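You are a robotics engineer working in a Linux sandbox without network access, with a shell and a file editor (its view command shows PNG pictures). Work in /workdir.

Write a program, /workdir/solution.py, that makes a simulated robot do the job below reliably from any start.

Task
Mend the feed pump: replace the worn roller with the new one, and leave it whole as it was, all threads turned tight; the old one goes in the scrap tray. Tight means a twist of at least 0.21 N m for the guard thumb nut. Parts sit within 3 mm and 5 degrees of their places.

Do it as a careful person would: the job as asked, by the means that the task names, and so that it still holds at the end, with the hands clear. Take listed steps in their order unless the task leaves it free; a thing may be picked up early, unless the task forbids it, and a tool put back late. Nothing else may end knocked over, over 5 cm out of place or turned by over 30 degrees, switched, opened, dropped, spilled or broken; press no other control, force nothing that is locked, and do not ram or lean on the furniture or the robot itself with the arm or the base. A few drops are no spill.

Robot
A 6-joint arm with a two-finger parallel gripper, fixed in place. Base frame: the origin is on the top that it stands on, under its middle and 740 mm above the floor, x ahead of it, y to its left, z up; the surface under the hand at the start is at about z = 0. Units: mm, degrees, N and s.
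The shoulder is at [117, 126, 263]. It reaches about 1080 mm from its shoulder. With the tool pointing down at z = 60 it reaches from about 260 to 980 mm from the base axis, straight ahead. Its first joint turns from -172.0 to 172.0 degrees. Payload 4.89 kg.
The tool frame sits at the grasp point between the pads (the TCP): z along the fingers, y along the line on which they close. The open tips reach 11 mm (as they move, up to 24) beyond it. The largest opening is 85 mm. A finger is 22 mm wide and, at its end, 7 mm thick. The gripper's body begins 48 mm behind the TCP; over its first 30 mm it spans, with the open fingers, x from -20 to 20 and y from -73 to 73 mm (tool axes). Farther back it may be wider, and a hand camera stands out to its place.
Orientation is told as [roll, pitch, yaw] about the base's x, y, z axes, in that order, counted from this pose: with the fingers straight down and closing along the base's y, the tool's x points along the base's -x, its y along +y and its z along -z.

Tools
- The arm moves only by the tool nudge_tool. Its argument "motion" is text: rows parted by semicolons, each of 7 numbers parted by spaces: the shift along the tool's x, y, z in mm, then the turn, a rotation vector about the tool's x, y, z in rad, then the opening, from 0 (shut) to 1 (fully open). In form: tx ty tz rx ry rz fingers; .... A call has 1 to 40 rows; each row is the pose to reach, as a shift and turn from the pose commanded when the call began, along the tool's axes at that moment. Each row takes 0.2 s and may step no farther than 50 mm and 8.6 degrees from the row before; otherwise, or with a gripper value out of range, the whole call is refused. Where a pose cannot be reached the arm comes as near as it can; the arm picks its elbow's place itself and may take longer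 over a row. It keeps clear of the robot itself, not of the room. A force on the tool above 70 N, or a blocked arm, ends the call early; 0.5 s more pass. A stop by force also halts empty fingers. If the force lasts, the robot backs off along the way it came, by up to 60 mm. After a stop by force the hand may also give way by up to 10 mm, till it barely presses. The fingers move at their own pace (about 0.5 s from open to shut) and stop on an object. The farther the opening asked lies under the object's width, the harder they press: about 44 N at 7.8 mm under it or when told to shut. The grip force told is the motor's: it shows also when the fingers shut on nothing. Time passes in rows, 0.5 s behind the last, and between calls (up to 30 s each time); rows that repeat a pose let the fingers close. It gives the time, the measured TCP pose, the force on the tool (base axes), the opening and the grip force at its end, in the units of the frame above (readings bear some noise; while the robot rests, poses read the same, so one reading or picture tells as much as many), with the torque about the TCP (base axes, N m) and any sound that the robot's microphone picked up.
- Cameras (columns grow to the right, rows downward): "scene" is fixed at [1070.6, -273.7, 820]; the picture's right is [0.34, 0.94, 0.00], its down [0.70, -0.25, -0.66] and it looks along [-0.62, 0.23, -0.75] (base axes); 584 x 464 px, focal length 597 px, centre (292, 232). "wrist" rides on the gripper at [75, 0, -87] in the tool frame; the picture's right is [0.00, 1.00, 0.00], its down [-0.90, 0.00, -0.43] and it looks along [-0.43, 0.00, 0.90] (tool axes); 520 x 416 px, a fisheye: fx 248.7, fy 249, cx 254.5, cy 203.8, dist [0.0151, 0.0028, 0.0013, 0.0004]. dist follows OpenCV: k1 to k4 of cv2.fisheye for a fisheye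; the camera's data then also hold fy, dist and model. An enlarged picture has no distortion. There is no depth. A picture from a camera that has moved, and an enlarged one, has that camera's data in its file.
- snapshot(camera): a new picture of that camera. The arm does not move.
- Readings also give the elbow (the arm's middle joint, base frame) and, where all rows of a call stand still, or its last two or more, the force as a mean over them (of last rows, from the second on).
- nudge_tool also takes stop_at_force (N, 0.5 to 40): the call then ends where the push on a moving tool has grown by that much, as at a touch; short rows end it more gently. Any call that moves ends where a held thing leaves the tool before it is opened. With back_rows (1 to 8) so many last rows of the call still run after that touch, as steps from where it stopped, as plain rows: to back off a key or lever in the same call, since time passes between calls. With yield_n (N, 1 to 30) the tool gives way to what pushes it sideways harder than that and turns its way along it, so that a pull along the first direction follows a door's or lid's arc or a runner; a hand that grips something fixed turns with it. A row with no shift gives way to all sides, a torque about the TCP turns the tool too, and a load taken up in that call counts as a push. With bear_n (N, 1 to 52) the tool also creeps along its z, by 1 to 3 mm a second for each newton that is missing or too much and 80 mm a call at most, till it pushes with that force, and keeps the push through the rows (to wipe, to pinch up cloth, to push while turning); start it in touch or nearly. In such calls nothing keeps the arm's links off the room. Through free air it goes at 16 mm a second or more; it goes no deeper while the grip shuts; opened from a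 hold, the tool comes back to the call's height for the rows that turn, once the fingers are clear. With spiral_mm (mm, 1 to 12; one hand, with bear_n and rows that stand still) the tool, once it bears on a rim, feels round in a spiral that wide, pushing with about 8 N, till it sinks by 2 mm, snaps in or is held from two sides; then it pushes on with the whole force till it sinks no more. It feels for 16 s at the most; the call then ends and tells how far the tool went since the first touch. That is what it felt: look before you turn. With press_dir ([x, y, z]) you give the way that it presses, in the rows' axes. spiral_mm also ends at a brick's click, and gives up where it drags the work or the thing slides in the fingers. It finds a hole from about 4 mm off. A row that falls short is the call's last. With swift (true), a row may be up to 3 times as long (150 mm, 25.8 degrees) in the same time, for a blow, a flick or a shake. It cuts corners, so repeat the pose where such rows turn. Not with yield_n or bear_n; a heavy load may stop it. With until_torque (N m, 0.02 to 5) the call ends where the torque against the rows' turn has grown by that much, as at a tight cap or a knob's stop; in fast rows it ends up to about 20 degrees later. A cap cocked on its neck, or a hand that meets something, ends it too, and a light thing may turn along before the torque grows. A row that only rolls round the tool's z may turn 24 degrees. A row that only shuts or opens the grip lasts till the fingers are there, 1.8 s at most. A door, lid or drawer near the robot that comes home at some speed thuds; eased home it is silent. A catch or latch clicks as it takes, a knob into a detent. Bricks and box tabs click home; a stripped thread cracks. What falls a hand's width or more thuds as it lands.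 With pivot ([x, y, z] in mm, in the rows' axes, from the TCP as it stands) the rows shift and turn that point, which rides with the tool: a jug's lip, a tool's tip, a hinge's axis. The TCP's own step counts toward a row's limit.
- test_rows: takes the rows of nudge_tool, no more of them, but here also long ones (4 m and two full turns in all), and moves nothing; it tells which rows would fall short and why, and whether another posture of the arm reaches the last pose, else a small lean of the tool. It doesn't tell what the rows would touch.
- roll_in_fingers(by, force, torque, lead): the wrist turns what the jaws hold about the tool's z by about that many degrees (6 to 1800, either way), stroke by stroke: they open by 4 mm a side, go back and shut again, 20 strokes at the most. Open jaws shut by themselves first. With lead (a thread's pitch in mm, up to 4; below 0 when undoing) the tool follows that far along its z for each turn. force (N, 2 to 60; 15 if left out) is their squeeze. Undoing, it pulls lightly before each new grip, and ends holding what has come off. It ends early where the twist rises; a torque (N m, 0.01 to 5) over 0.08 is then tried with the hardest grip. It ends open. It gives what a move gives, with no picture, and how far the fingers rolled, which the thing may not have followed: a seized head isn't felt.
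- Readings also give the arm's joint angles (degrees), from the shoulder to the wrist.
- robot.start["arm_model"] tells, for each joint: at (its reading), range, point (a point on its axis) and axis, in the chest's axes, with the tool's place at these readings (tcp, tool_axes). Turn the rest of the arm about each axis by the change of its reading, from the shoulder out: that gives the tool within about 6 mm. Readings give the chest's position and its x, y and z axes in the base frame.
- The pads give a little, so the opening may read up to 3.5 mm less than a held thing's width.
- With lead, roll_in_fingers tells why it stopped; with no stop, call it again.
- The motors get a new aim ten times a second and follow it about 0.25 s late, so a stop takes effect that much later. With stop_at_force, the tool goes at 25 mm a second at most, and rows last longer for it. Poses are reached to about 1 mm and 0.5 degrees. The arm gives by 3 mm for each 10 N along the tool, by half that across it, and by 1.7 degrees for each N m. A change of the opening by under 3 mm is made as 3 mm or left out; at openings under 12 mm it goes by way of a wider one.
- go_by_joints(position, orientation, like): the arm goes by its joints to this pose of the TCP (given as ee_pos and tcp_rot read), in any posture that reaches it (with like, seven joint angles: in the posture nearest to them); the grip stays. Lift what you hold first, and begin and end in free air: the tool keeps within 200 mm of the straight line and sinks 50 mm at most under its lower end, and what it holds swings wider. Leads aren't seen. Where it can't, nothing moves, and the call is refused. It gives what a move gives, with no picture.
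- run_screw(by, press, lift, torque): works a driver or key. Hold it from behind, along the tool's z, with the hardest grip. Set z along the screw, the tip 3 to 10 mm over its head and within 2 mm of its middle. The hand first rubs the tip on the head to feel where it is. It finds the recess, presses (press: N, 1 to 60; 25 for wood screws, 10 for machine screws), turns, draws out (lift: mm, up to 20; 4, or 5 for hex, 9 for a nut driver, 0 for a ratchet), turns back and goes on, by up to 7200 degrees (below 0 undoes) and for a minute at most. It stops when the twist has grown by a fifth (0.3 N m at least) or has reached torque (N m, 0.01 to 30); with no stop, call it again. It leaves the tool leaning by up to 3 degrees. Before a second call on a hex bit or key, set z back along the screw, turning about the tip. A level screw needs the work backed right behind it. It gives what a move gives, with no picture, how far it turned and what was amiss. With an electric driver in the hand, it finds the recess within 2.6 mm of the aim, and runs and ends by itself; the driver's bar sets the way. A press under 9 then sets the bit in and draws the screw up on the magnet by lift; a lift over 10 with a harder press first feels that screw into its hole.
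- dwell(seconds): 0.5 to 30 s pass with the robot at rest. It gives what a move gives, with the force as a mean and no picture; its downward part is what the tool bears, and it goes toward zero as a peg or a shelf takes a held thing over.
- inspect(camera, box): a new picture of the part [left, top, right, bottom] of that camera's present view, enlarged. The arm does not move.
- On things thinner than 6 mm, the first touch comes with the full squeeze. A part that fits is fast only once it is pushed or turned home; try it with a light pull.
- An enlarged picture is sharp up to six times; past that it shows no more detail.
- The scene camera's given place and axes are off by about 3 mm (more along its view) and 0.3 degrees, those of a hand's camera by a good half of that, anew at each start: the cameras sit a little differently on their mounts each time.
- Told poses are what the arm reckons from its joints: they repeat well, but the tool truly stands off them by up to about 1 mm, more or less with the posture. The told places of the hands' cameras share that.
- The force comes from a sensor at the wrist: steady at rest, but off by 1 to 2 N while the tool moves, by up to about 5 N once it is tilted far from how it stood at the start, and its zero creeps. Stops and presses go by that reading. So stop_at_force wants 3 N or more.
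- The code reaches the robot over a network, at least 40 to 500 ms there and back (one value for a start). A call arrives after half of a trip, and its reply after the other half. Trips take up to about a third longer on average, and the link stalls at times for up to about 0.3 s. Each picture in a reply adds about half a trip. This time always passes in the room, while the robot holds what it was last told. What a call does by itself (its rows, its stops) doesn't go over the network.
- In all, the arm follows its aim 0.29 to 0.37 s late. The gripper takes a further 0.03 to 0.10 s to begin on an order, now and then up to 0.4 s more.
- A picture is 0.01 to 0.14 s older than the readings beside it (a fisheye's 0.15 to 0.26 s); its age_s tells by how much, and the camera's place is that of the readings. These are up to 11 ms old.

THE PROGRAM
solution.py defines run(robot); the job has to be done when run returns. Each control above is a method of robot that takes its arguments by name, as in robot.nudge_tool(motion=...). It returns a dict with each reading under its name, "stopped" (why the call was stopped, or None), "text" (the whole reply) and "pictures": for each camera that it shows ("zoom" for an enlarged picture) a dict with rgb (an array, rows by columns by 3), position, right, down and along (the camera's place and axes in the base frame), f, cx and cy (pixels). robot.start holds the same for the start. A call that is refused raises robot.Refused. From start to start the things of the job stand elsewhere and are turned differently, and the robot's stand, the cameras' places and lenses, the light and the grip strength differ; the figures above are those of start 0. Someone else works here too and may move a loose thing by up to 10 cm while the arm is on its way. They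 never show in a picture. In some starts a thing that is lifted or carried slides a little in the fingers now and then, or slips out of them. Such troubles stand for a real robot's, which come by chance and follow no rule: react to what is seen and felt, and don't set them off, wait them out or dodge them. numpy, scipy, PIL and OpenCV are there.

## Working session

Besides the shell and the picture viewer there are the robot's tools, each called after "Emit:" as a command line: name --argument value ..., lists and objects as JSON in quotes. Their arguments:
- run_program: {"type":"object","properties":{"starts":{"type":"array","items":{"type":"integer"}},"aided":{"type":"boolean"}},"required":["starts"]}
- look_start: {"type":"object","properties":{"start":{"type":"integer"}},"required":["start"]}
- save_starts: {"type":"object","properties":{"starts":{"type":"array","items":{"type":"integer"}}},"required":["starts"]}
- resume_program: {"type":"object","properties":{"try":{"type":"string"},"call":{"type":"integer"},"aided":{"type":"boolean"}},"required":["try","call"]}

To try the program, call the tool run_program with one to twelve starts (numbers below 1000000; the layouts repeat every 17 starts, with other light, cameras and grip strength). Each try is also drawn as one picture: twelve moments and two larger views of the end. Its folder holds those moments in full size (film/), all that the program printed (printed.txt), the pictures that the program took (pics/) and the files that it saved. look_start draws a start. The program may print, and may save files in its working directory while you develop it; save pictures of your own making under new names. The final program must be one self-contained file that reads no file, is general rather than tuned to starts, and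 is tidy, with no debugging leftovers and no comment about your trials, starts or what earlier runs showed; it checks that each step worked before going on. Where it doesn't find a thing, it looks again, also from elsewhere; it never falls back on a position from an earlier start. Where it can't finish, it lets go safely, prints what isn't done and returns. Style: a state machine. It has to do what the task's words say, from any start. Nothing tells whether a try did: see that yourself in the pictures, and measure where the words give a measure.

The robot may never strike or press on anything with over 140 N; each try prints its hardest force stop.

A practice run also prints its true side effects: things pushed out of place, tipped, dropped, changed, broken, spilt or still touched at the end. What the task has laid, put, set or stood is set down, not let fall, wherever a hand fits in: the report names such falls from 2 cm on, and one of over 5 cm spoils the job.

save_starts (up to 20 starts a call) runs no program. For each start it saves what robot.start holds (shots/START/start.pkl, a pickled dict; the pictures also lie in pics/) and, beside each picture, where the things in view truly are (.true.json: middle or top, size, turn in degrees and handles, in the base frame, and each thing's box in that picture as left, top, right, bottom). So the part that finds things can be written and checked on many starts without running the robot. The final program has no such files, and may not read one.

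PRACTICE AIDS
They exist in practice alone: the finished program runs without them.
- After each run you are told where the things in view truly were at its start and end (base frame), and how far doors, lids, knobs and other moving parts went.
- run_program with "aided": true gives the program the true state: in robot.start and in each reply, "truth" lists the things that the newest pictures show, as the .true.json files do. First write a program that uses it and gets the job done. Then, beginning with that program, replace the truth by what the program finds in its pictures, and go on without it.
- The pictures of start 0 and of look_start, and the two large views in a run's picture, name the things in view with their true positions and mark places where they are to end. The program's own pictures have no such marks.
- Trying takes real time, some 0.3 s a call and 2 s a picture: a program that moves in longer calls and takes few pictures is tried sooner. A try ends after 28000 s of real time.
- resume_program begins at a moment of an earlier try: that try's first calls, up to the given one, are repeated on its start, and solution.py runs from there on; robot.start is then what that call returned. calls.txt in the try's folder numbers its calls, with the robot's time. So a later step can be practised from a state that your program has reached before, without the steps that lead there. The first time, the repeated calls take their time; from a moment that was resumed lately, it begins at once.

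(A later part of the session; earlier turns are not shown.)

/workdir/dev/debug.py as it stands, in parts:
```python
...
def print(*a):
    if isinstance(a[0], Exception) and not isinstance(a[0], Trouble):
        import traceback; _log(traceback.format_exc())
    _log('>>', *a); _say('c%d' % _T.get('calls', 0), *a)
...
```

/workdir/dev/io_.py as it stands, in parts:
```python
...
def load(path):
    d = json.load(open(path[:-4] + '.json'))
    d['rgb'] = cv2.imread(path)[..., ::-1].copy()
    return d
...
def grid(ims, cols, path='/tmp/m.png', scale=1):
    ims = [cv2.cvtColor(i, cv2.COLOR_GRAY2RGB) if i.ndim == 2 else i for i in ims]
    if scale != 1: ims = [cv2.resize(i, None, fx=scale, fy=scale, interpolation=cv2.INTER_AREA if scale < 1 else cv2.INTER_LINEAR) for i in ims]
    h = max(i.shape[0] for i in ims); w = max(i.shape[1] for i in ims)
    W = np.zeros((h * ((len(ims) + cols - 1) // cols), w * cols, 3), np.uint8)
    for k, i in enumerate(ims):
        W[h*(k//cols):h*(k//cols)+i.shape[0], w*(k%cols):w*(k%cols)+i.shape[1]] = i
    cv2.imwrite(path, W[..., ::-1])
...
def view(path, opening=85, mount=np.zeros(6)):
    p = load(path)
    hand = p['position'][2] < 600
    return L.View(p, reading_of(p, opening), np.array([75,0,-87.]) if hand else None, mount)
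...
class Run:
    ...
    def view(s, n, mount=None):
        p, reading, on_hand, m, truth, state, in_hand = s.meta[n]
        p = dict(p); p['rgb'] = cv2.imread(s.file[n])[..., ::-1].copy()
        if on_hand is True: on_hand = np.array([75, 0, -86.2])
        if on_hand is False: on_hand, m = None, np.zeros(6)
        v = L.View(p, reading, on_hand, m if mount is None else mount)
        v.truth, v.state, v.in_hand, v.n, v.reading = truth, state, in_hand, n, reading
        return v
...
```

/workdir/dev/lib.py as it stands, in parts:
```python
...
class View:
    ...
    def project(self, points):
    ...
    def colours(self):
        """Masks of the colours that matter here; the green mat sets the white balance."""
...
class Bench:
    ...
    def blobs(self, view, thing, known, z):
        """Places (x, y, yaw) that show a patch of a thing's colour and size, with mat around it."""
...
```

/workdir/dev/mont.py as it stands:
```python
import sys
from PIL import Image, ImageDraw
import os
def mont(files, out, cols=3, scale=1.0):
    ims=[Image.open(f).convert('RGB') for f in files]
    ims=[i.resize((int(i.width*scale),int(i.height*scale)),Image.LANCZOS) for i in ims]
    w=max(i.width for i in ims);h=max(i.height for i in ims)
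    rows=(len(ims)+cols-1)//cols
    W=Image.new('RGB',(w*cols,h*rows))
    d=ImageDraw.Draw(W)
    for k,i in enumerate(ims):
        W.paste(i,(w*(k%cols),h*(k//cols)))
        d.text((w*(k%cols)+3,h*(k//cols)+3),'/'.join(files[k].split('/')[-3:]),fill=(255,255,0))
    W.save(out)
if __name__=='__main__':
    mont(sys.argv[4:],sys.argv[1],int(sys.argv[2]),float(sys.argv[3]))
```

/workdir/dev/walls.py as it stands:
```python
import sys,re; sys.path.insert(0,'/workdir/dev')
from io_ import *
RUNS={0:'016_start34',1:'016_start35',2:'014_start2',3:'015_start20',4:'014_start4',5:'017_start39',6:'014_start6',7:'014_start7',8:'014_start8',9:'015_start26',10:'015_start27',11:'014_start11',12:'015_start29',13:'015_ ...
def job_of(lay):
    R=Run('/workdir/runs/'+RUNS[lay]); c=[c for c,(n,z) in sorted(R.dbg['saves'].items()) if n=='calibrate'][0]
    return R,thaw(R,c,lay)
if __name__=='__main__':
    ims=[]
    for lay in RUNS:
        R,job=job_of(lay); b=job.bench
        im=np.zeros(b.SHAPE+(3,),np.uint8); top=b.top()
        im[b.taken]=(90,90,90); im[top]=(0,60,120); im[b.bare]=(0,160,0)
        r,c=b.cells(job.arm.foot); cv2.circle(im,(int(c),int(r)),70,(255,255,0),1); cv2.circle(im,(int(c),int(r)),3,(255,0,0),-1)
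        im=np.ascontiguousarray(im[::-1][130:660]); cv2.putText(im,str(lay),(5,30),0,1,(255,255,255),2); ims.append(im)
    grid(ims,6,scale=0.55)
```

View /tmp/a.png

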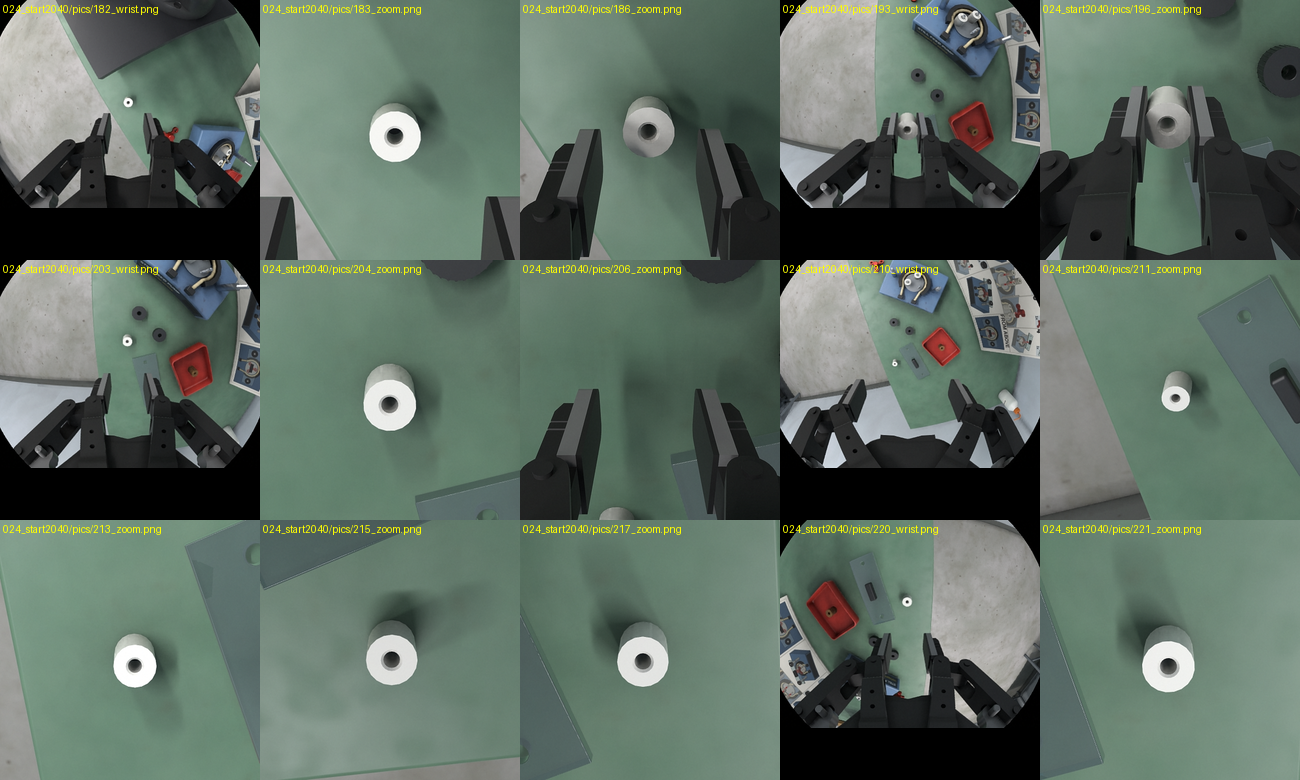

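View /tmp/b.png

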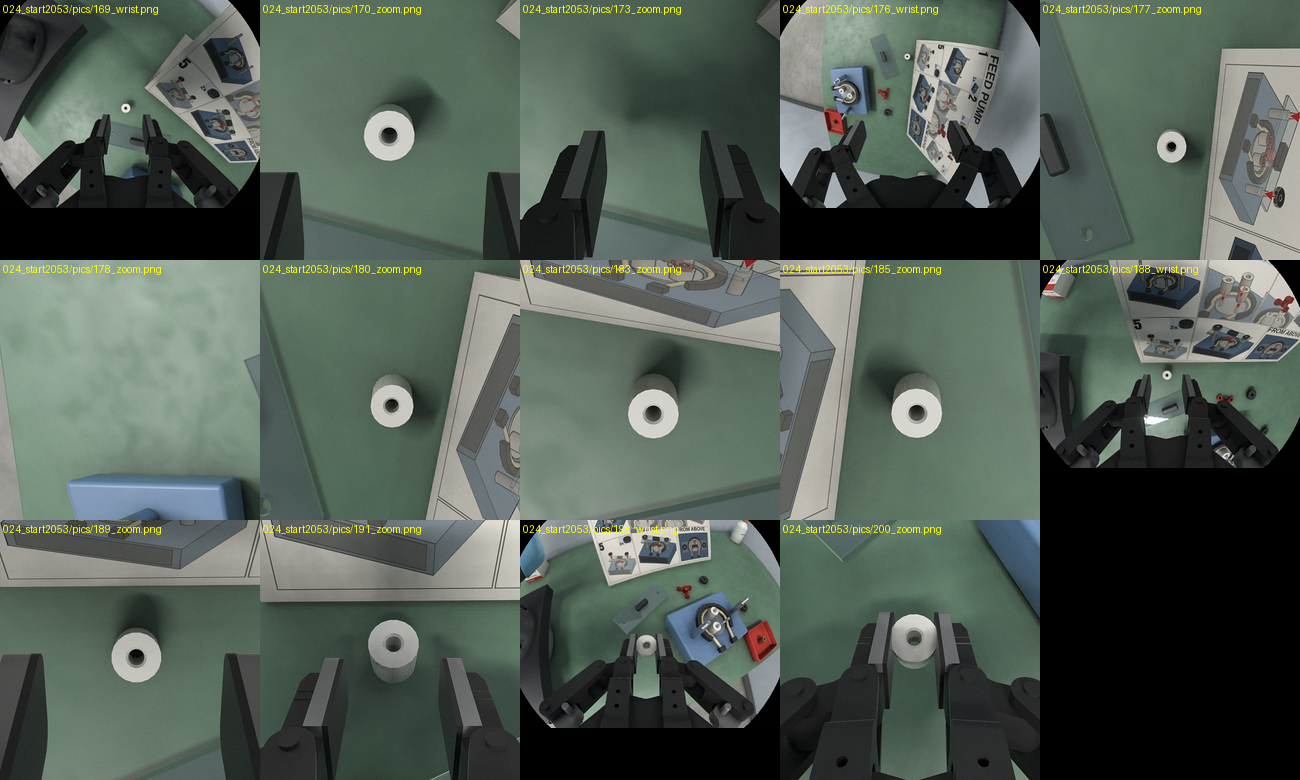

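Emit:
run_program --starts '[2044,2042,2041,2046,2050,2054]'

```text
start 2044: the program ran to its end; ended at 611 s after 377 calls; force stops 0; side effects: none; picture: runs/025_start2044/film.png
truly, at the start (base frame, mm): feed pump drive middle [472.0, -157.0, 69.0], turned 8.0 degrees; roller middle [469.0, -136.0, 73.0], turned 8.0 degrees; roller middle [456.0, -170.0, 73.0], turned 8.0 degrees; roller middle [273.0, -120.0, 13.0], turned -9.0 degrees; rotor spider middle [471.0, -152.0, 97.0], turned 8.0 degrees; rotor guard middle [472.0, -157.0, 125.0], turned 8.0 degrees; guard thumb nut middle [407.0, -166.0, 128.0], turned 8.0 degrees; guard thumb nut middle [538.0, -149.0, 128.0], turned 8.0 degrees; worn roller middle [492.0, -165.0, 73.0], turned 8.0 degrees; scrap tray inside top [735.0, -202.0, 4.0], turned -32.0 degrees
truly, at the end (base frame, mm): feed pump drive middle [472.0, -157.0, 69.0], turned 7.0 degrees; roller middle [469.0, -136.0, 73.0], turned 7.0 degrees; roller middle [455.0, -170.0, 73.0], turned 8.0 degrees; roller middle [491.0, -165.0, 73.0], turned 7.0 degrees; rotor spider middle [471.0, -152.0, 97.0], turned 7.0 degrees; rotor guard middle [472.0, -157.0, 124.0], turned 7.0 degrees; guard thumb nut middle [406.0, -165.0, 128.0], turned 153.0 degrees; guard thumb nut middle [537.0, -148.0, 128.0], turned 122.0 degrees; worn roller middle [735.0, -202.0, 17.0], turned 11.0 degrees; scrap tray inside top [735.0, -202.0, 4.0], turned -32.0 degrees; scrap tray middle [735.0, -202.0, 15.0], turned -32.0 degrees; feed pump leaflet middle [667.0, 117.0, 133.0], turned -14.0 degrees
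the guard is not where it was
the thumb nut 1 is tight: 0.45 N m
the thumb nut 2 is tight: 0.44 N m
The pump is mended.

start 2042: the program ran to its end; ended at 1170 s after 577 calls; force stops 0; side effects: none; picture: runs/025_start2042/film.png
truly, at the start (base frame, mm): feed pump drive middle [570.0, -153.0, 69.0], turned 50.0 degrees; roller middle [554.0, -139.0, 73.0], turned 50.0 degrees; roller middle [567.0, -173.0, 73.0], turned 50.0 degrees; roller middle [326.0, -37.0, 13.0], turned 36.0 degrees; rotor spider middle [566.0, -149.0, 97.0], turned 50.0 degrees; rotor guard middle [570.0, -153.0, 125.0], turned 50.0 degrees; guard thumb nut middle [528.0, -203.0, 128.0], turned 50.0 degrees; guard thumb nut middle [612.0, -102.0, 128.0], turned 50.0 degrees; worn roller middle [590.0, -145.0, 73.0], turned 50.0 degrees; scrap tray inside top [793.0, -205.0, 4.0], turned -7.0 degrees; feed pump leaflet middle [512.0, 127.0, 133.0], turned 4.0 degrees
truly, at the end (base frame, mm): feed pump drive middle [567.0, -151.0, 69.0], turned 49.0 degrees; roller middle [551.0, -137.0, 73.0], turned 49.0 degrees; roller middle [563.0, -172.0, 73.0], turned 48.0 degrees; roller middle [587.0, -145.0, 73.0], turned 41.0 degrees; rotor spider middle [563.0, -148.0, 97.0], turned 49.0 degrees; rotor guard middle [567.0, -151.0, 124.0], turned 49.0 degrees; guard thumb nut middle [523.0, -201.0, 128.0], turned 141.0 degrees; guard thumb nut middle [610.0, -102.0, 128.0], turned -172.0 degrees; worn roller middle [793.0, -205.0, 17.0], turned 53.0 degrees; scrap tray inside top [793.0, -205.0, 4.0], turned -7.0 degrees; scrap tray middle [793.0, -205.0, 15.0], turned -7.0 degrees
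the new roller is not where it was
the thumb nut 1 is tight: 0.62 N m
the thumb nut 2 is tight: 0.44 N m
The pump is mended.

start 2041: the program ran to its end; ended at 657 s after 335 calls; force stops 0; side effects: none; picture: runs/025_start2041/film.png
truly, at the start (base frame, mm): feed pump drive middle [499.0, -277.0, 69.0], turned -7.0 degrees; roller middle [501.0, -257.0, 73.0], turned -7.0 degrees; roller middle [480.0, -286.0, 73.0], turned -7.0 degrees; roller middle [387.0, -437.0, 13.0], turned 141.0 degrees; rotor spider middle [500.0, -272.0, 97.0], turned -7.0 degrees; rotor guard middle [499.0, -277.0, 125.0], turned -7.0 degrees; guard thumb nut middle [433.0, -269.0, 128.0], turned -7.0 degrees; guard thumb nut middle [564.0, -286.0, 128.0], turned -7.0 degrees; worn roller middle [516.0, -290.0, 73.0], turned -7.0 degrees; scrap tray inside top [652.0, -436.0, 4.0], turned -21.0 degrees; feed pump leaflet middle [653.0, -34.0, 133.0], turned -43.0 degrees
truly, at the end (base frame, mm): feed pump drive middle [499.0, -277.0, 69.0], turned -7.0 degrees; roller middle [501.0, -257.0, 73.0], turned -7.0 degrees; roller middle [479.0, -286.0, 73.0], turned -7.0 degrees; roller middle [515.0, -290.0, 73.0], turned 165.0 degrees; rotor spider middle [500.0, -273.0, 97.0], turned -7.0 degrees; rotor guard middle [499.0, -278.0, 124.0], turned -7.0 degrees; guard thumb nut middle [433.0, -269.0, 128.0], turned 74.0 degrees; guard thumb nut middle [564.0, -286.0, 128.0], turned 129.0 degrees; worn roller middle [652.0, -437.0, 17.0], turned -7.0 degrees; scrap tray inside top [652.0, -436.0, 4.0], turned -21.0 degrees; scrap tray middle [652.0, -436.0, 15.0], turned -21.0 degrees; feed pump leaflet middle [653.0, -34.0, 133.0], turned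 -43.0 degrees
the spider is not where it was
the spider has left the fingers
the thumb nut 1 is tight: 0.46 N m
the thumb nut 2 is tight: 0.41 N m
The pump is mended.

start 2046: the program ran to its end; ended at 590 s after 293 calls; force stops 0; side effects: none; picture: runs/025_start2046/film.png
truly, at the start (base frame, mm): feed pump drive middle [508.0, -342.0, 69.0], turned -31.0 degrees; roller middle [519.0, -324.0, 73.0], turned -31.0 degrees; roller middle [487.0, -342.0, 73.0], turned -31.0 degrees; roller middle [347.0, -367.0, 13.0], turned 90.0 degrees; rotor spider middle [511.0, -338.0, 97.0], turned -31.0 degrees; rotor guard middle [508.0, -342.0, 125.0], turned -31.0 degrees; guard thumb nut middle [452.0, -308.0, 128.0], turned -31.0 degrees; guard thumb nut middle [565.0, -377.0, 128.0], turned -31.0 degrees; worn roller middle [519.0, -361.0, 73.0], turned -31.0 degrees; scrap tray inside top [650.0, -536.0, 4.0], turned -75.0 degrees; feed pump leaflet middle [730.0, -177.0, 133.0], turned -60.0 degrees
truly, at the end (base frame, mm): feed pump drive middle [508.0, -342.0, 69.0], turned -31.0 degrees; roller middle [519.0, -324.0, 73.0], turned -31.0 degrees; roller middle [487.0, -342.0, 73.0], turned -31.0 degrees; roller middle [518.0, -360.0, 73.0], turned 28.0 degrees; rotor spider middle [511.0, -338.0, 97.0], turned -31.0 degrees; rotor guard middle [509.0, -343.0, 124.0], turned -31.0 degrees; guard thumb nut middle [452.0, -308.0, 128.0], turned 70.0 degrees; guard thumb nut middle [565.0, -376.0, 128.0], turned 73.0 degrees; worn roller middle [649.0, -536.0, 17.0], turned -32.0 degrees; scrap tray inside top [650.0, -536.0, 4.0], turned -75.0 degrees; scrap tray middle [650.0, -536.0, 15.0], turned -75.0 degrees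; feed pump leaflet middle [730.0, -177.0, 133.0], turned -60.0 degrees
the guard has left the fingers
the thumb nut 1 is tight: 0.52 N m
the thumb nut 2 is tight: 0.50 N m
The pump is mended.

start 2050: the program ran to its end; ended at 625 s after 285 calls; force stops 0; side effects: none; picture: runs/025_start2050/film.png
truly, at the start (base frame, mm): feed pump drive middle [350.0, -388.0, 69.0], turned -36.0 degrees; roller middle [363.0, -371.0, 73.0], turned -36.0 degrees; roller middle [330.0, -386.0, 73.0], turned -36.0 degrees; roller middle [356.0, -226.0, 13.0], turned -95.0 degrees; rotor spider middle [353.0, -384.0, 97.0], turned -36.0 degrees; rotor guard middle [350.0, -388.0, 125.0], turned -36.0 degrees; guard thumb nut middle [297.0, -350.0, 128.0], turned -36.0 degrees; guard thumb nut middle [404.0, -426.0, 128.0], turned -36.0 degrees; worn roller middle [359.0, -407.0, 73.0], turned -36.0 degrees; scrap tray inside top [511.0, -533.0, 4.0], turned -78.0 degrees; scrap tray middle [511.0, -533.0, 15.0], turned -78.0 degrees
truly, at the end (base frame, mm): feed pump drive middle [350.0, -388.0, 69.0], turned -36.0 degrees; roller middle [363.0, -371.0, 73.0], turned -36.0 degrees; roller middle [329.0, -386.0, 73.0], turned -36.0 degrees; roller middle [359.0, -407.0, 73.0], turned -100.0 degrees; rotor spider middle [353.0, -384.0, 97.0], turned -36.0 degrees; rotor guard middle [350.0, -388.0, 124.0], turned -36.0 degrees; guard thumb nut middle [297.0, -349.0, 128.0], turned 102.0 degrees; guard thumb nut middle [404.0, -426.0, 128.0], turned -41.0 degrees; worn roller middle [510.0, -534.0, 17.0], turned -37.0 degrees; scrap tray inside top [511.0, -533.0, 4.0], turned -78.0 degrees; scrap tray middle [511.0, -533.0, 15.0],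 turned -78.0 degrees
the thumb nut 1 is tight: 0.41 N m
the thumb nut 2 is not where it was
the thumb nut 2 is tight: 0.51 N m
The pump is mended.

start 2054: the program ran to its end; ended at 577 s after 283 calls; force stops 0; side effects: none; picture: runs/025_start2054/film.png
truly, at the start (base frame, mm): feed pump drive middle [437.0, -54.0, 69.0], turned -6.0 degrees; roller middle [439.0, -33.0, 73.0], turned -6.0 degrees; roller middle [418.0, -62.0, 73.0], turned -6.0 degrees; roller middle [470.0, 68.0, 13.0], turned 108.0 degrees; rotor spider middle [438.0, -49.0, 97.0], turned -6.0 degrees; rotor guard middle [437.0, -54.0, 125.0], turned -6.0 degrees; guard thumb nut middle [371.0, -47.0, 128.0], turned -6.0 degrees; guard thumb nut middle [503.0, -60.0, 128.0], turned -6.0 degrees; worn roller middle [454.0, -66.0, 73.0], turned -6.0 degrees; scrap tray inside top [676.0, -106.0, 4.0], turned -37.0 degrees; feed pump leaflet middle [539.0, 251.0, 133.0], turned -5.0 degrees
truly, at the end (base frame, mm): feed pump drive middle [437.0, -53.0, 69.0], turned -6.0 degrees; roller middle [439.0, -32.0, 73.0], turned -6.0 degrees; roller middle [418.0, -62.0, 73.0], turned -6.0 degrees; roller middle [454.0, -66.0, 73.0], turned -6.0 degrees; rotor spider middle [437.0, -48.0, 97.0], turned -6.0 degrees; rotor guard middle [437.0, -53.0, 124.0], turned -6.0 degrees; guard thumb nut middle [371.0, -47.0, 128.0], turned -142.0 degrees; guard thumb nut middle [503.0, -60.0, 128.0], turned 111.0 degrees; worn roller middle [677.0, -106.0, 17.0], turned 6.0 degrees; scrap tray inside top [676.0, -106.0, 4.0], turned -37.0 degrees; scrap tray middle [676.0, -106.0, 15.0], turned -37.0 degrees; feed pump leaflet middle [539.0, 251.0, 133.0], turned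 -5.0 degrees
the spider is not where it was
the thumb nut 1 is tight: 0.42 N m
the thumb nut 2 is tight: 0.48 N m
The pump is mended.
```

```bash
cd /workdir; python3 - <<'E'
import glob,json
for f in sorted(glob.glob('/workdir/runs/025_start2042/pics/*.json')):
    j=json.load(open(f)); n=f.split('/')[-1][:-5]
    if int(n[:3])>150: print(n[:5],*[round(v) for v in j['position']], end='; ')
E
```

```text
164_w 338 -22 302; 165_z 338 -22 302; 167_z 326 -64 165; 174_w 410 -216 306; 176_z 409 -216 181; 184_w 468 -158 278; 185_z 468 -158 278; 187_z 468 -158 142; 190_w 338 -138 466; 191_z 338 -138 466; 194_w 334 -145 466; 195_z 334 -145 466; 199_w 485 -126 466; 200_z 485 -126 466; 201_z 485 -126 466; 203_z 496 -140 336; 205_z 585 -81 286; 207_z 644 -170 286; 211_w 376 16 466; 212_z 376 16 466; 213_z 376 16 466; 214_z 376 16 466; 217_w 525 -97 466; 218_z 525 -97 466; 221_w 357 -127 466; 222_z 357 -127 466; 226_w 468 -96 466; 227_z 468 -96 466; 228_z 468 -96 466; 231_w 348 -141 466; 232_z 348 -141 466; 235_w 653 -141 466; 237_z 719 -200 336; 239_z 801 -133 286; 241_z 868 -215 286; 245_w 396 68 466; 248_w 651 -21 466; 251_w 559 -141 466; 254_w 337 -138 466; 255_z 337 -138 466; 258_w 333 -145 466; 262_w 485 -127 466; 263_z 485 -127 466; 265_z 496 -140 336; 267_z 585 -81 286; 269_z 644 -169 286; 273_w 376 16 466; 274_z 376 16 466; 275_z 376 16 466; 276_z 376 16 466; 279_w 524 -97 466; 280_z 524 -97 466; 283_w 356 -126 466; 284_z 356 -126 466; 287_w 468 -96 466; 288_z 468 -96 466; 291_w 348 -141 466; 293_z 348 -141 466; 296_w 654 -141 466; 298_z 719 -200 336; 300_z 802 -133 286; 302_z 868 -215 286; 305_w 396 68 466; 306_z 396 68 466; 307_z 396 68 466; 311_w 651 -21 466; 312_z 651 -21 466; 315_w 558 -141 466; 318_w 337 -138 466; 319_z 337 -138 466; 322_w 334 -145 466; 323_z 334 -145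 466; 326_w 485 -127 466; 327_z 485 -127 466; 329_z 496 -140 336; 331_z 584 -81 286; 333_z 643 -169 286; 337_w 376 16 466; 338_z 376 16 466; 339_z 376 16 466; 340_z 376 16 466; 343_w 525 -97 466; 344_z 525 -97 466; 348_w 356 -127 466; 349_z 356 -127 466; 352_w 468 -96 466; 353_z 468 -96 466; 356_w 348 -141 465; 357_z 348 -141 465; 360_w 653 -141 466; 362_z 719 -199 336; 364_z 801 -132 286; 366_z 868 -216 286; 370_w 395 68 466; 371_z 395 68 466; 372_z 395 68 466; 373_z 395 68 466; 374_z 395 68 466; 377_w 650 -21 466; 380_w 558 -142 466; 383_w 337 -138 466; 386_w 334 -145 466; 387_z 334 -145 466; 390_w 485 -127 466; 391_z 485 -127 466; 393_z 496 -140 336; 395_z 585 -81 286; 398_z 644 -170 286; 401_w 376 17 466; 402_z 376 17 466; 403_z 376 17 466; 406_w 525 -96 466; 407_z 525 -96 466; 408_z 525 -96 466; 411_w 357 -126 466; 412_z 357 -126 466; 416_w 468 -96 466; 417_z 468 -96 466; 418_z 468 -96 466; 419_z 468 -96 466; 422_w 348 -141 466; 423_z 348 -141 466; 426_w 653 -141 466; 428_z 719 -200 336; 430_z 801 -132 286; 432_z 869 -214 286; 435_w 396 69 466; 436_z 396 69 466; 440_w 651 -21 466; 441_z 651 -21 466; 444_w 558 -141 466; 447_w 337 -138 466; 450_w 334 -145 466; 451_z 334 -145 466; 454_w 486 -126 466; 455_z 485 -126 466; 456_z 485 -126 466; 457_z 485 -126 466; 459_z 497 -139 336; 461_z 585 -80 286; 463_z 644 -168 286; 467_w 376 16 466; 468_z 376 16 466; 469_z 376 16 466; 470_z 376 16 466; 473_w 525 -96 466; 474_z 524 -96 466; 477_w 357 -127 466; 478_z 357 -127 466; 480_z 316 -200 336; 482_z 422 -186 286; 484_z 436 -291 286; 487_w 468 -310 278; 488_z 468 -310 278; 490_z 468 -309 142; 497_z 660 -120 278; 499_z 660 -121 232; 500_z 660 -121 232; 503_z 660 -121 217; 507_z 660 -121 214; 510_w 403 -218 278; 511_z 403 -218 278; 513_z 403 -218 137; 519_z 640 -128 278; 521_z 641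 -128 229; 522_z 641 -128 229; 528_z 640 -128 236; 531_w 782 -2 278; 532_z 782 -2 278; 534_z 782 -2 141; 540_z 522 -212 278; 542_z 522 -212 272; 543_z 522 -212 272; 548_z 522 -212 263; 551_w 322 -188 277; 552_z 322 -188 277; 555_z 321 -188 132; 560_z 568 -268 277; 562_z 569 -268 264; 563_z 569 -268 264; 584_z 550 -134 264; 587_w 739 -161 278; 588_z 739 -161 278; 590_z 740 -156 131; 596_z 662 -150 278; 598_z 663 -151 263; 599_z 663 -151 263; 624_z 631 -32 264; 626_z 599 -86 346; 628_z 815 -134 346; 629_z 815 -134 346; 
```

View /workdir/runs/025_start2042/film.png

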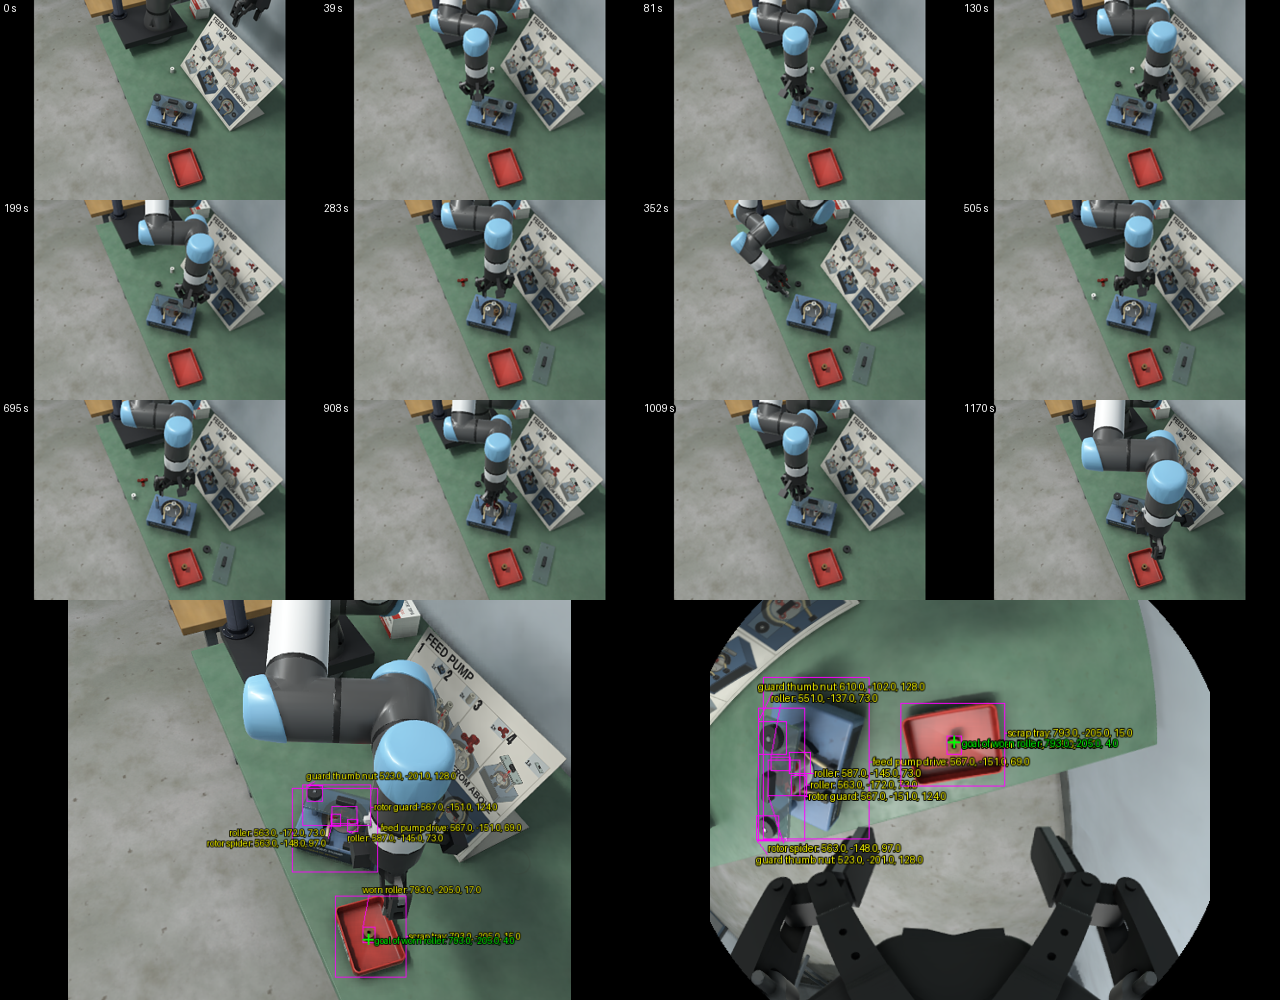

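```bash
cd /workdir; P=runs/025_start2042/pics; python3 dev/mont.py /tmp/a.png 4 0.65 $P/187_zoom.png $P/190_wrist.png $P/191_zoom.png $P/194_wrist.png $P/195_zoom.png $P/199_wrist.png $P/200_zoom.png $P/201_zoom.png $P/221_wrist.png $P/222_zoom.png $P/477_wrist.png $P/478_zoom.png; sed -n 80,120p dev/io_.py
```

```text
    job.to_remove = [by[n] for n in z['remove']]; job.to_fit = [by[n] for n in z['fit']]
    job.part = by.get(z['part']); job.in_hand = z['in_hand']
    job.arm.aim, job.arm.opening, job.arm.mount = z['aim'], z['opening'], z['mount']
    n = np.prod(L.Bench.SHAPE)
    job.bench.bare = np.unpackbits(z['bare'])[:n].reshape(L.Bench.SHAPE).astype(bool)
    job.bench.taken = np.unpackbits(z['taken'])[:n].reshape(L.Bench.SHAPE).astype(bool)
    job.bench.certain = np.unpackbits(z.get('certain', z['taken']))[:n].reshape(L.Bench.SHAPE).astype(bool)
    if job.worn.seat is not None:
        job.pump.solids = L.DRIVE + [s for p in L.PINS if np.linalg.norm(job.worn.seat[:2, 3] - p) > 1 for s in L.placed(L.NEW_ROLLER[:1], L.flat(*p, L.ROLLER_Z))]
    job.surveyed = True
    return job
def benchmap(job, but=None):
    h = job.bench.heights(job.known(but))
    im = np.zeros(h.shape + (3,), np.uint8)
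    im[job.bench.bare] = (0, 110, 0); im[job.bench.taken] = (70, 70, 70)
    im[h > 0] = (200, 200, 0); im[h > 29] = (255, 120, 0); im[h > 50] = (0, 0, 255); im[h > 200] = (255, 0, 0)
    return np.ascontiguousarray(im[::-1][170:620, 60:400])
```

View /tmp/a.png

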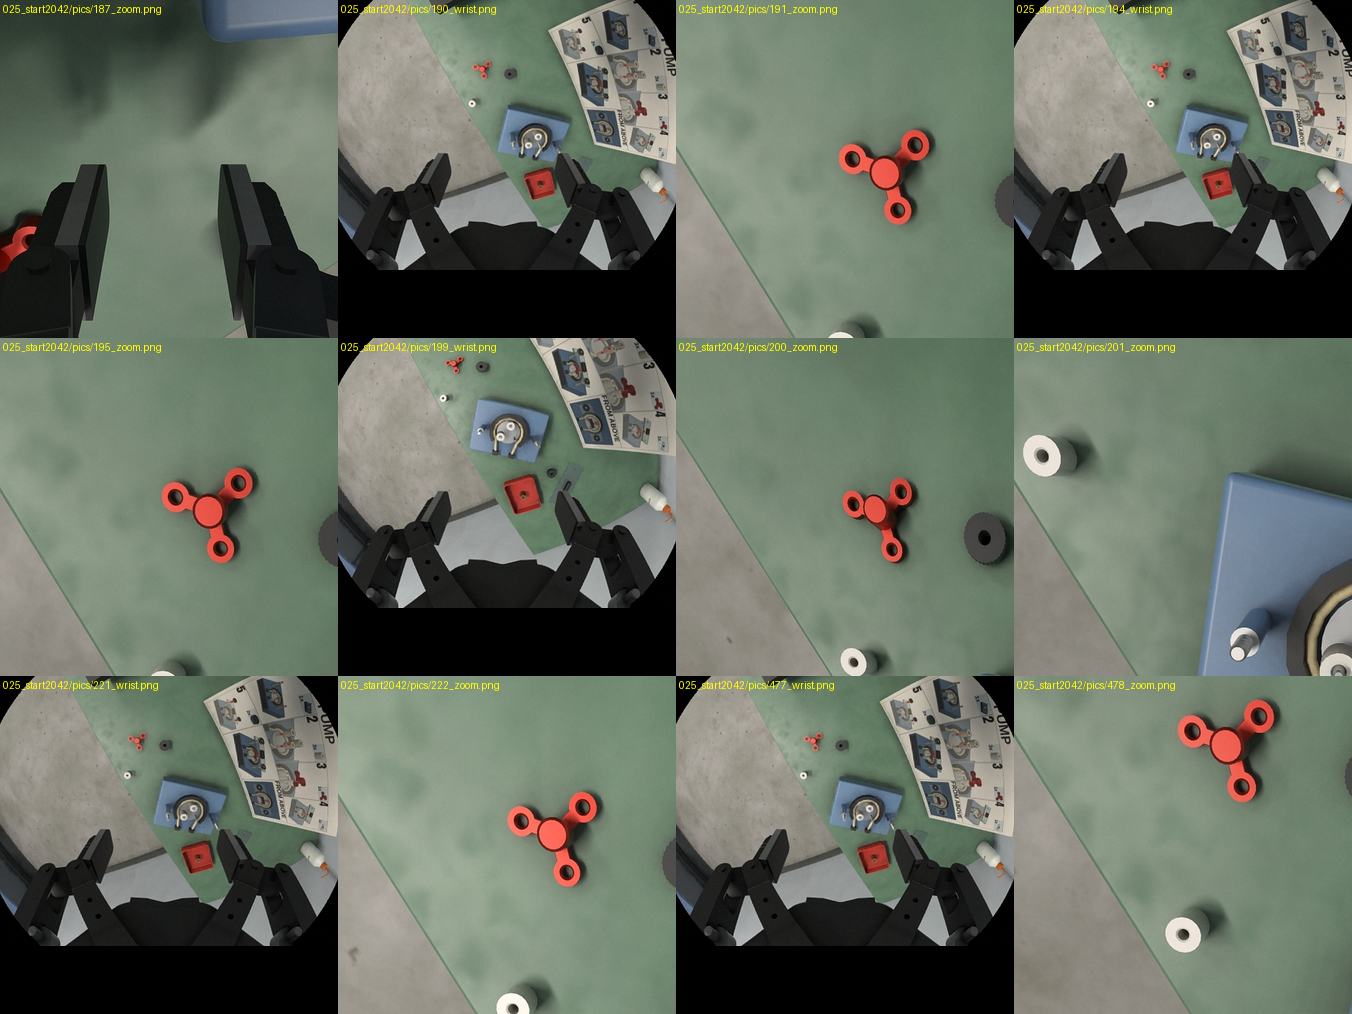

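```bash
cd /workdir/dev; cat > /tmp/t2.py <<'E'
import sys; sys.path.insert(0,'/workdir/dev')
from walls import *
from lib import *
P='/workdir/runs/025_start2042/pics/'
R,job=job_of(2); b=job.bench
ims=[]
for n in (190,199,221,477):
    v=view(P+'%d_wrist.png'%n); c=v.colours()
    im=v.rgb.astype(np.uint8).copy(); m=im.copy(); m[c['white']]=(255,0,255); m[c['mat']]=(0,120,0); m[c['dark']]=(0,0,255); m[c['brown']]=(255,200,0)
    u,w=np.rint(v.project([395,-262,13])).astype(int); w=max(w,80)
    ims+= [im[w-80:w+80,u-80:u+80],m[w-80:w+80,u-80:u+80]]
    print(n,[tuple(np.round(x[:2])) for x in b.blobs(v,job.new,[job.pump,job.tray],18)[:6]])
grid(ims,4,scale=2)
E
python3 /tmp/t2.py
```

```text
190 [(np.float64(333.0), np.float64(-212.0))]
199 [(np.float64(326.0), np.float64(-177.0)), (np.float64(338.0), np.float64(-212.0)), (np.float64(328.0), np.float64(-254.0))]
221 [(np.float64(779.0), np.float64(2.0))]
477 []
```

View /tmp/m.png

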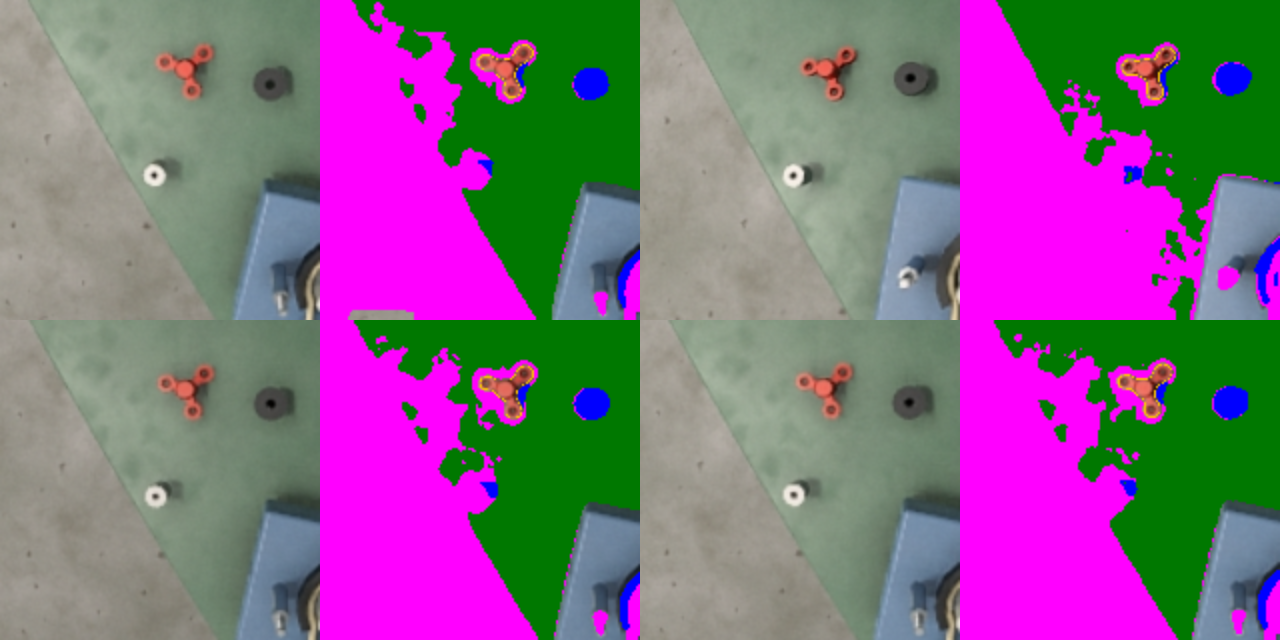

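```bash
cd /workdir; for s in 2044 2041 2046 2050 2054; do echo; echo == $s; python3 - <<E
import glob,json
for f in sorted(glob.glob('/workdir/runs/025_start$s/pics/*.json')):
    j=json.load(open(f)); n=f.split('/')[-1][:-5]
    if int(n[:3])>25 and j['position'][2]>400: print(n[:5],*[round(v) for v in j['position'][:2]], end='; ')
E
done
```

```text
== 2044
272_w 307 185; 273_z 307 185; 274_z 307 185; 276_z 307 185; 
== 2041
185_w 306 -183; 186_z 306 -183; 211_w 335 -155; 212_z 335 -155; 
== 2046
217_w 387 -98; 218_z 387 -98; 219_z 387 -98; 220_z 387 -98; 221_z 387 -98; 
== 2050
271_w 367 -423; 272_z 367 -423; 
== 2054
184_w 428 81; 185_z 428 81; 
```

```bash
cd /workdir; P=runs/025_start2044/pics; python3 - <<E
import glob,json
for f in sorted(glob.glob('/workdir/runs/025_start2044/pics/*.json')):
    j=json.load(open(f)); n=f.split('/')[-1][:-5]
    if int(n[:3])>20: print(n[:5],*[round(v) for v in j['position']], end='; ')
E
f=$(ls $P/*.png | awk -F/ '{n=substr($NF,1,3)+0; if(n>=255&&n<=335)print}'); python3 dev/mont.py /tmp/a.png 7 0.38 $f
```

```text
021_z 542 -185 285; 023_z 472 -203 283; 026_z 472 -204 252; 047_w 352 -84 278; 050_z 352 -84 154; 058_z 610 -170 282; 060_z 609 -170 252; 082_w 245 -219 278; 084_z 244 -219 153; 092_z 397 -169 283; 094_z 397 -168 253; 102_w 288 108 278; 105_z 288 107 162; 112_z 412 -205 278; 115_z 412 -205 224; 122_w 442 -92 278; 124_z 442 -92 160; 131_z 451 -232 278; 132_z 451 -232 278; 135_z 421 -139 278; 138_z 422 -138 202; 145_z 664 -185 278; 147_z 663 -183 168; 148_z 663 -183 168; 179_w 244 -95 299; 180_z 244 -95 299; 183_z 251 -102 164; 189_w 593 -93 299; 191_z 592 -93 176; 199_w 557 -84 278; 200_z 557 -84 278; 202_z 556 -83 142; 209_z 422 -138 278; 211_z 422 -138 232; 212_z 422 -138 232; 217_z 422 -138 215; 220_w 442 -90 278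; 221_z 442 -91 278; 224_z 442 -92 138; 230_z 412 -205 278; 232_z 412 -204 229; 233_z 412 -204 229; 239_z 412 -205 237; 242_w 288 108 278; 243_z 288 108 278; 245_z 288 109 142; 251_z 398 -169 278; 253_z 398 -169 273; 257_w 289 108 278; 259_z 289 108 170; 266_w 289 108 278; 267_z 289 108 278; 269_z 288 107 141; 272_w 307 185 466; 273_z 307 185 466; 274_z 307 185 466; 276_z 307 185 466; 278_z 323 174 336; 280_z 344 278 286; 282_z 448 258 286; 286_w 332 164 279; 287_z 332 164 279; 289_z 332 164 141; 295_z 397 -168 277; 297_z 397 -168 273; 300_w 288 108 278; 302_z 288 108 168; 310_w 289 108 278; 311_z 289 108 278; 313_z 288 107 140; 319_z 397 -168 277; 321_z 397 -168 272; 322_z 397 -168 272; 328_z 397 -168 263; 331_w 315 -25 278; 332_z 315 -25 278; 334_z 314 -24 132; 339_z 439 -235 277; 341_z 439 -235 264; 342_z 439 -235 264; 372_z 463 -118 263; 375_w 244 -189 278; 376_z 244 -189 278; 378_z 242 -189 132; 384_z 584 -209 277; 386_z 584 -208 263; 387_z 584 -208 263; 415_z 583 -91 266; 417_z 522 -105 346; 419_z 775 -141 345; 420_z 775 -141 345; 
```

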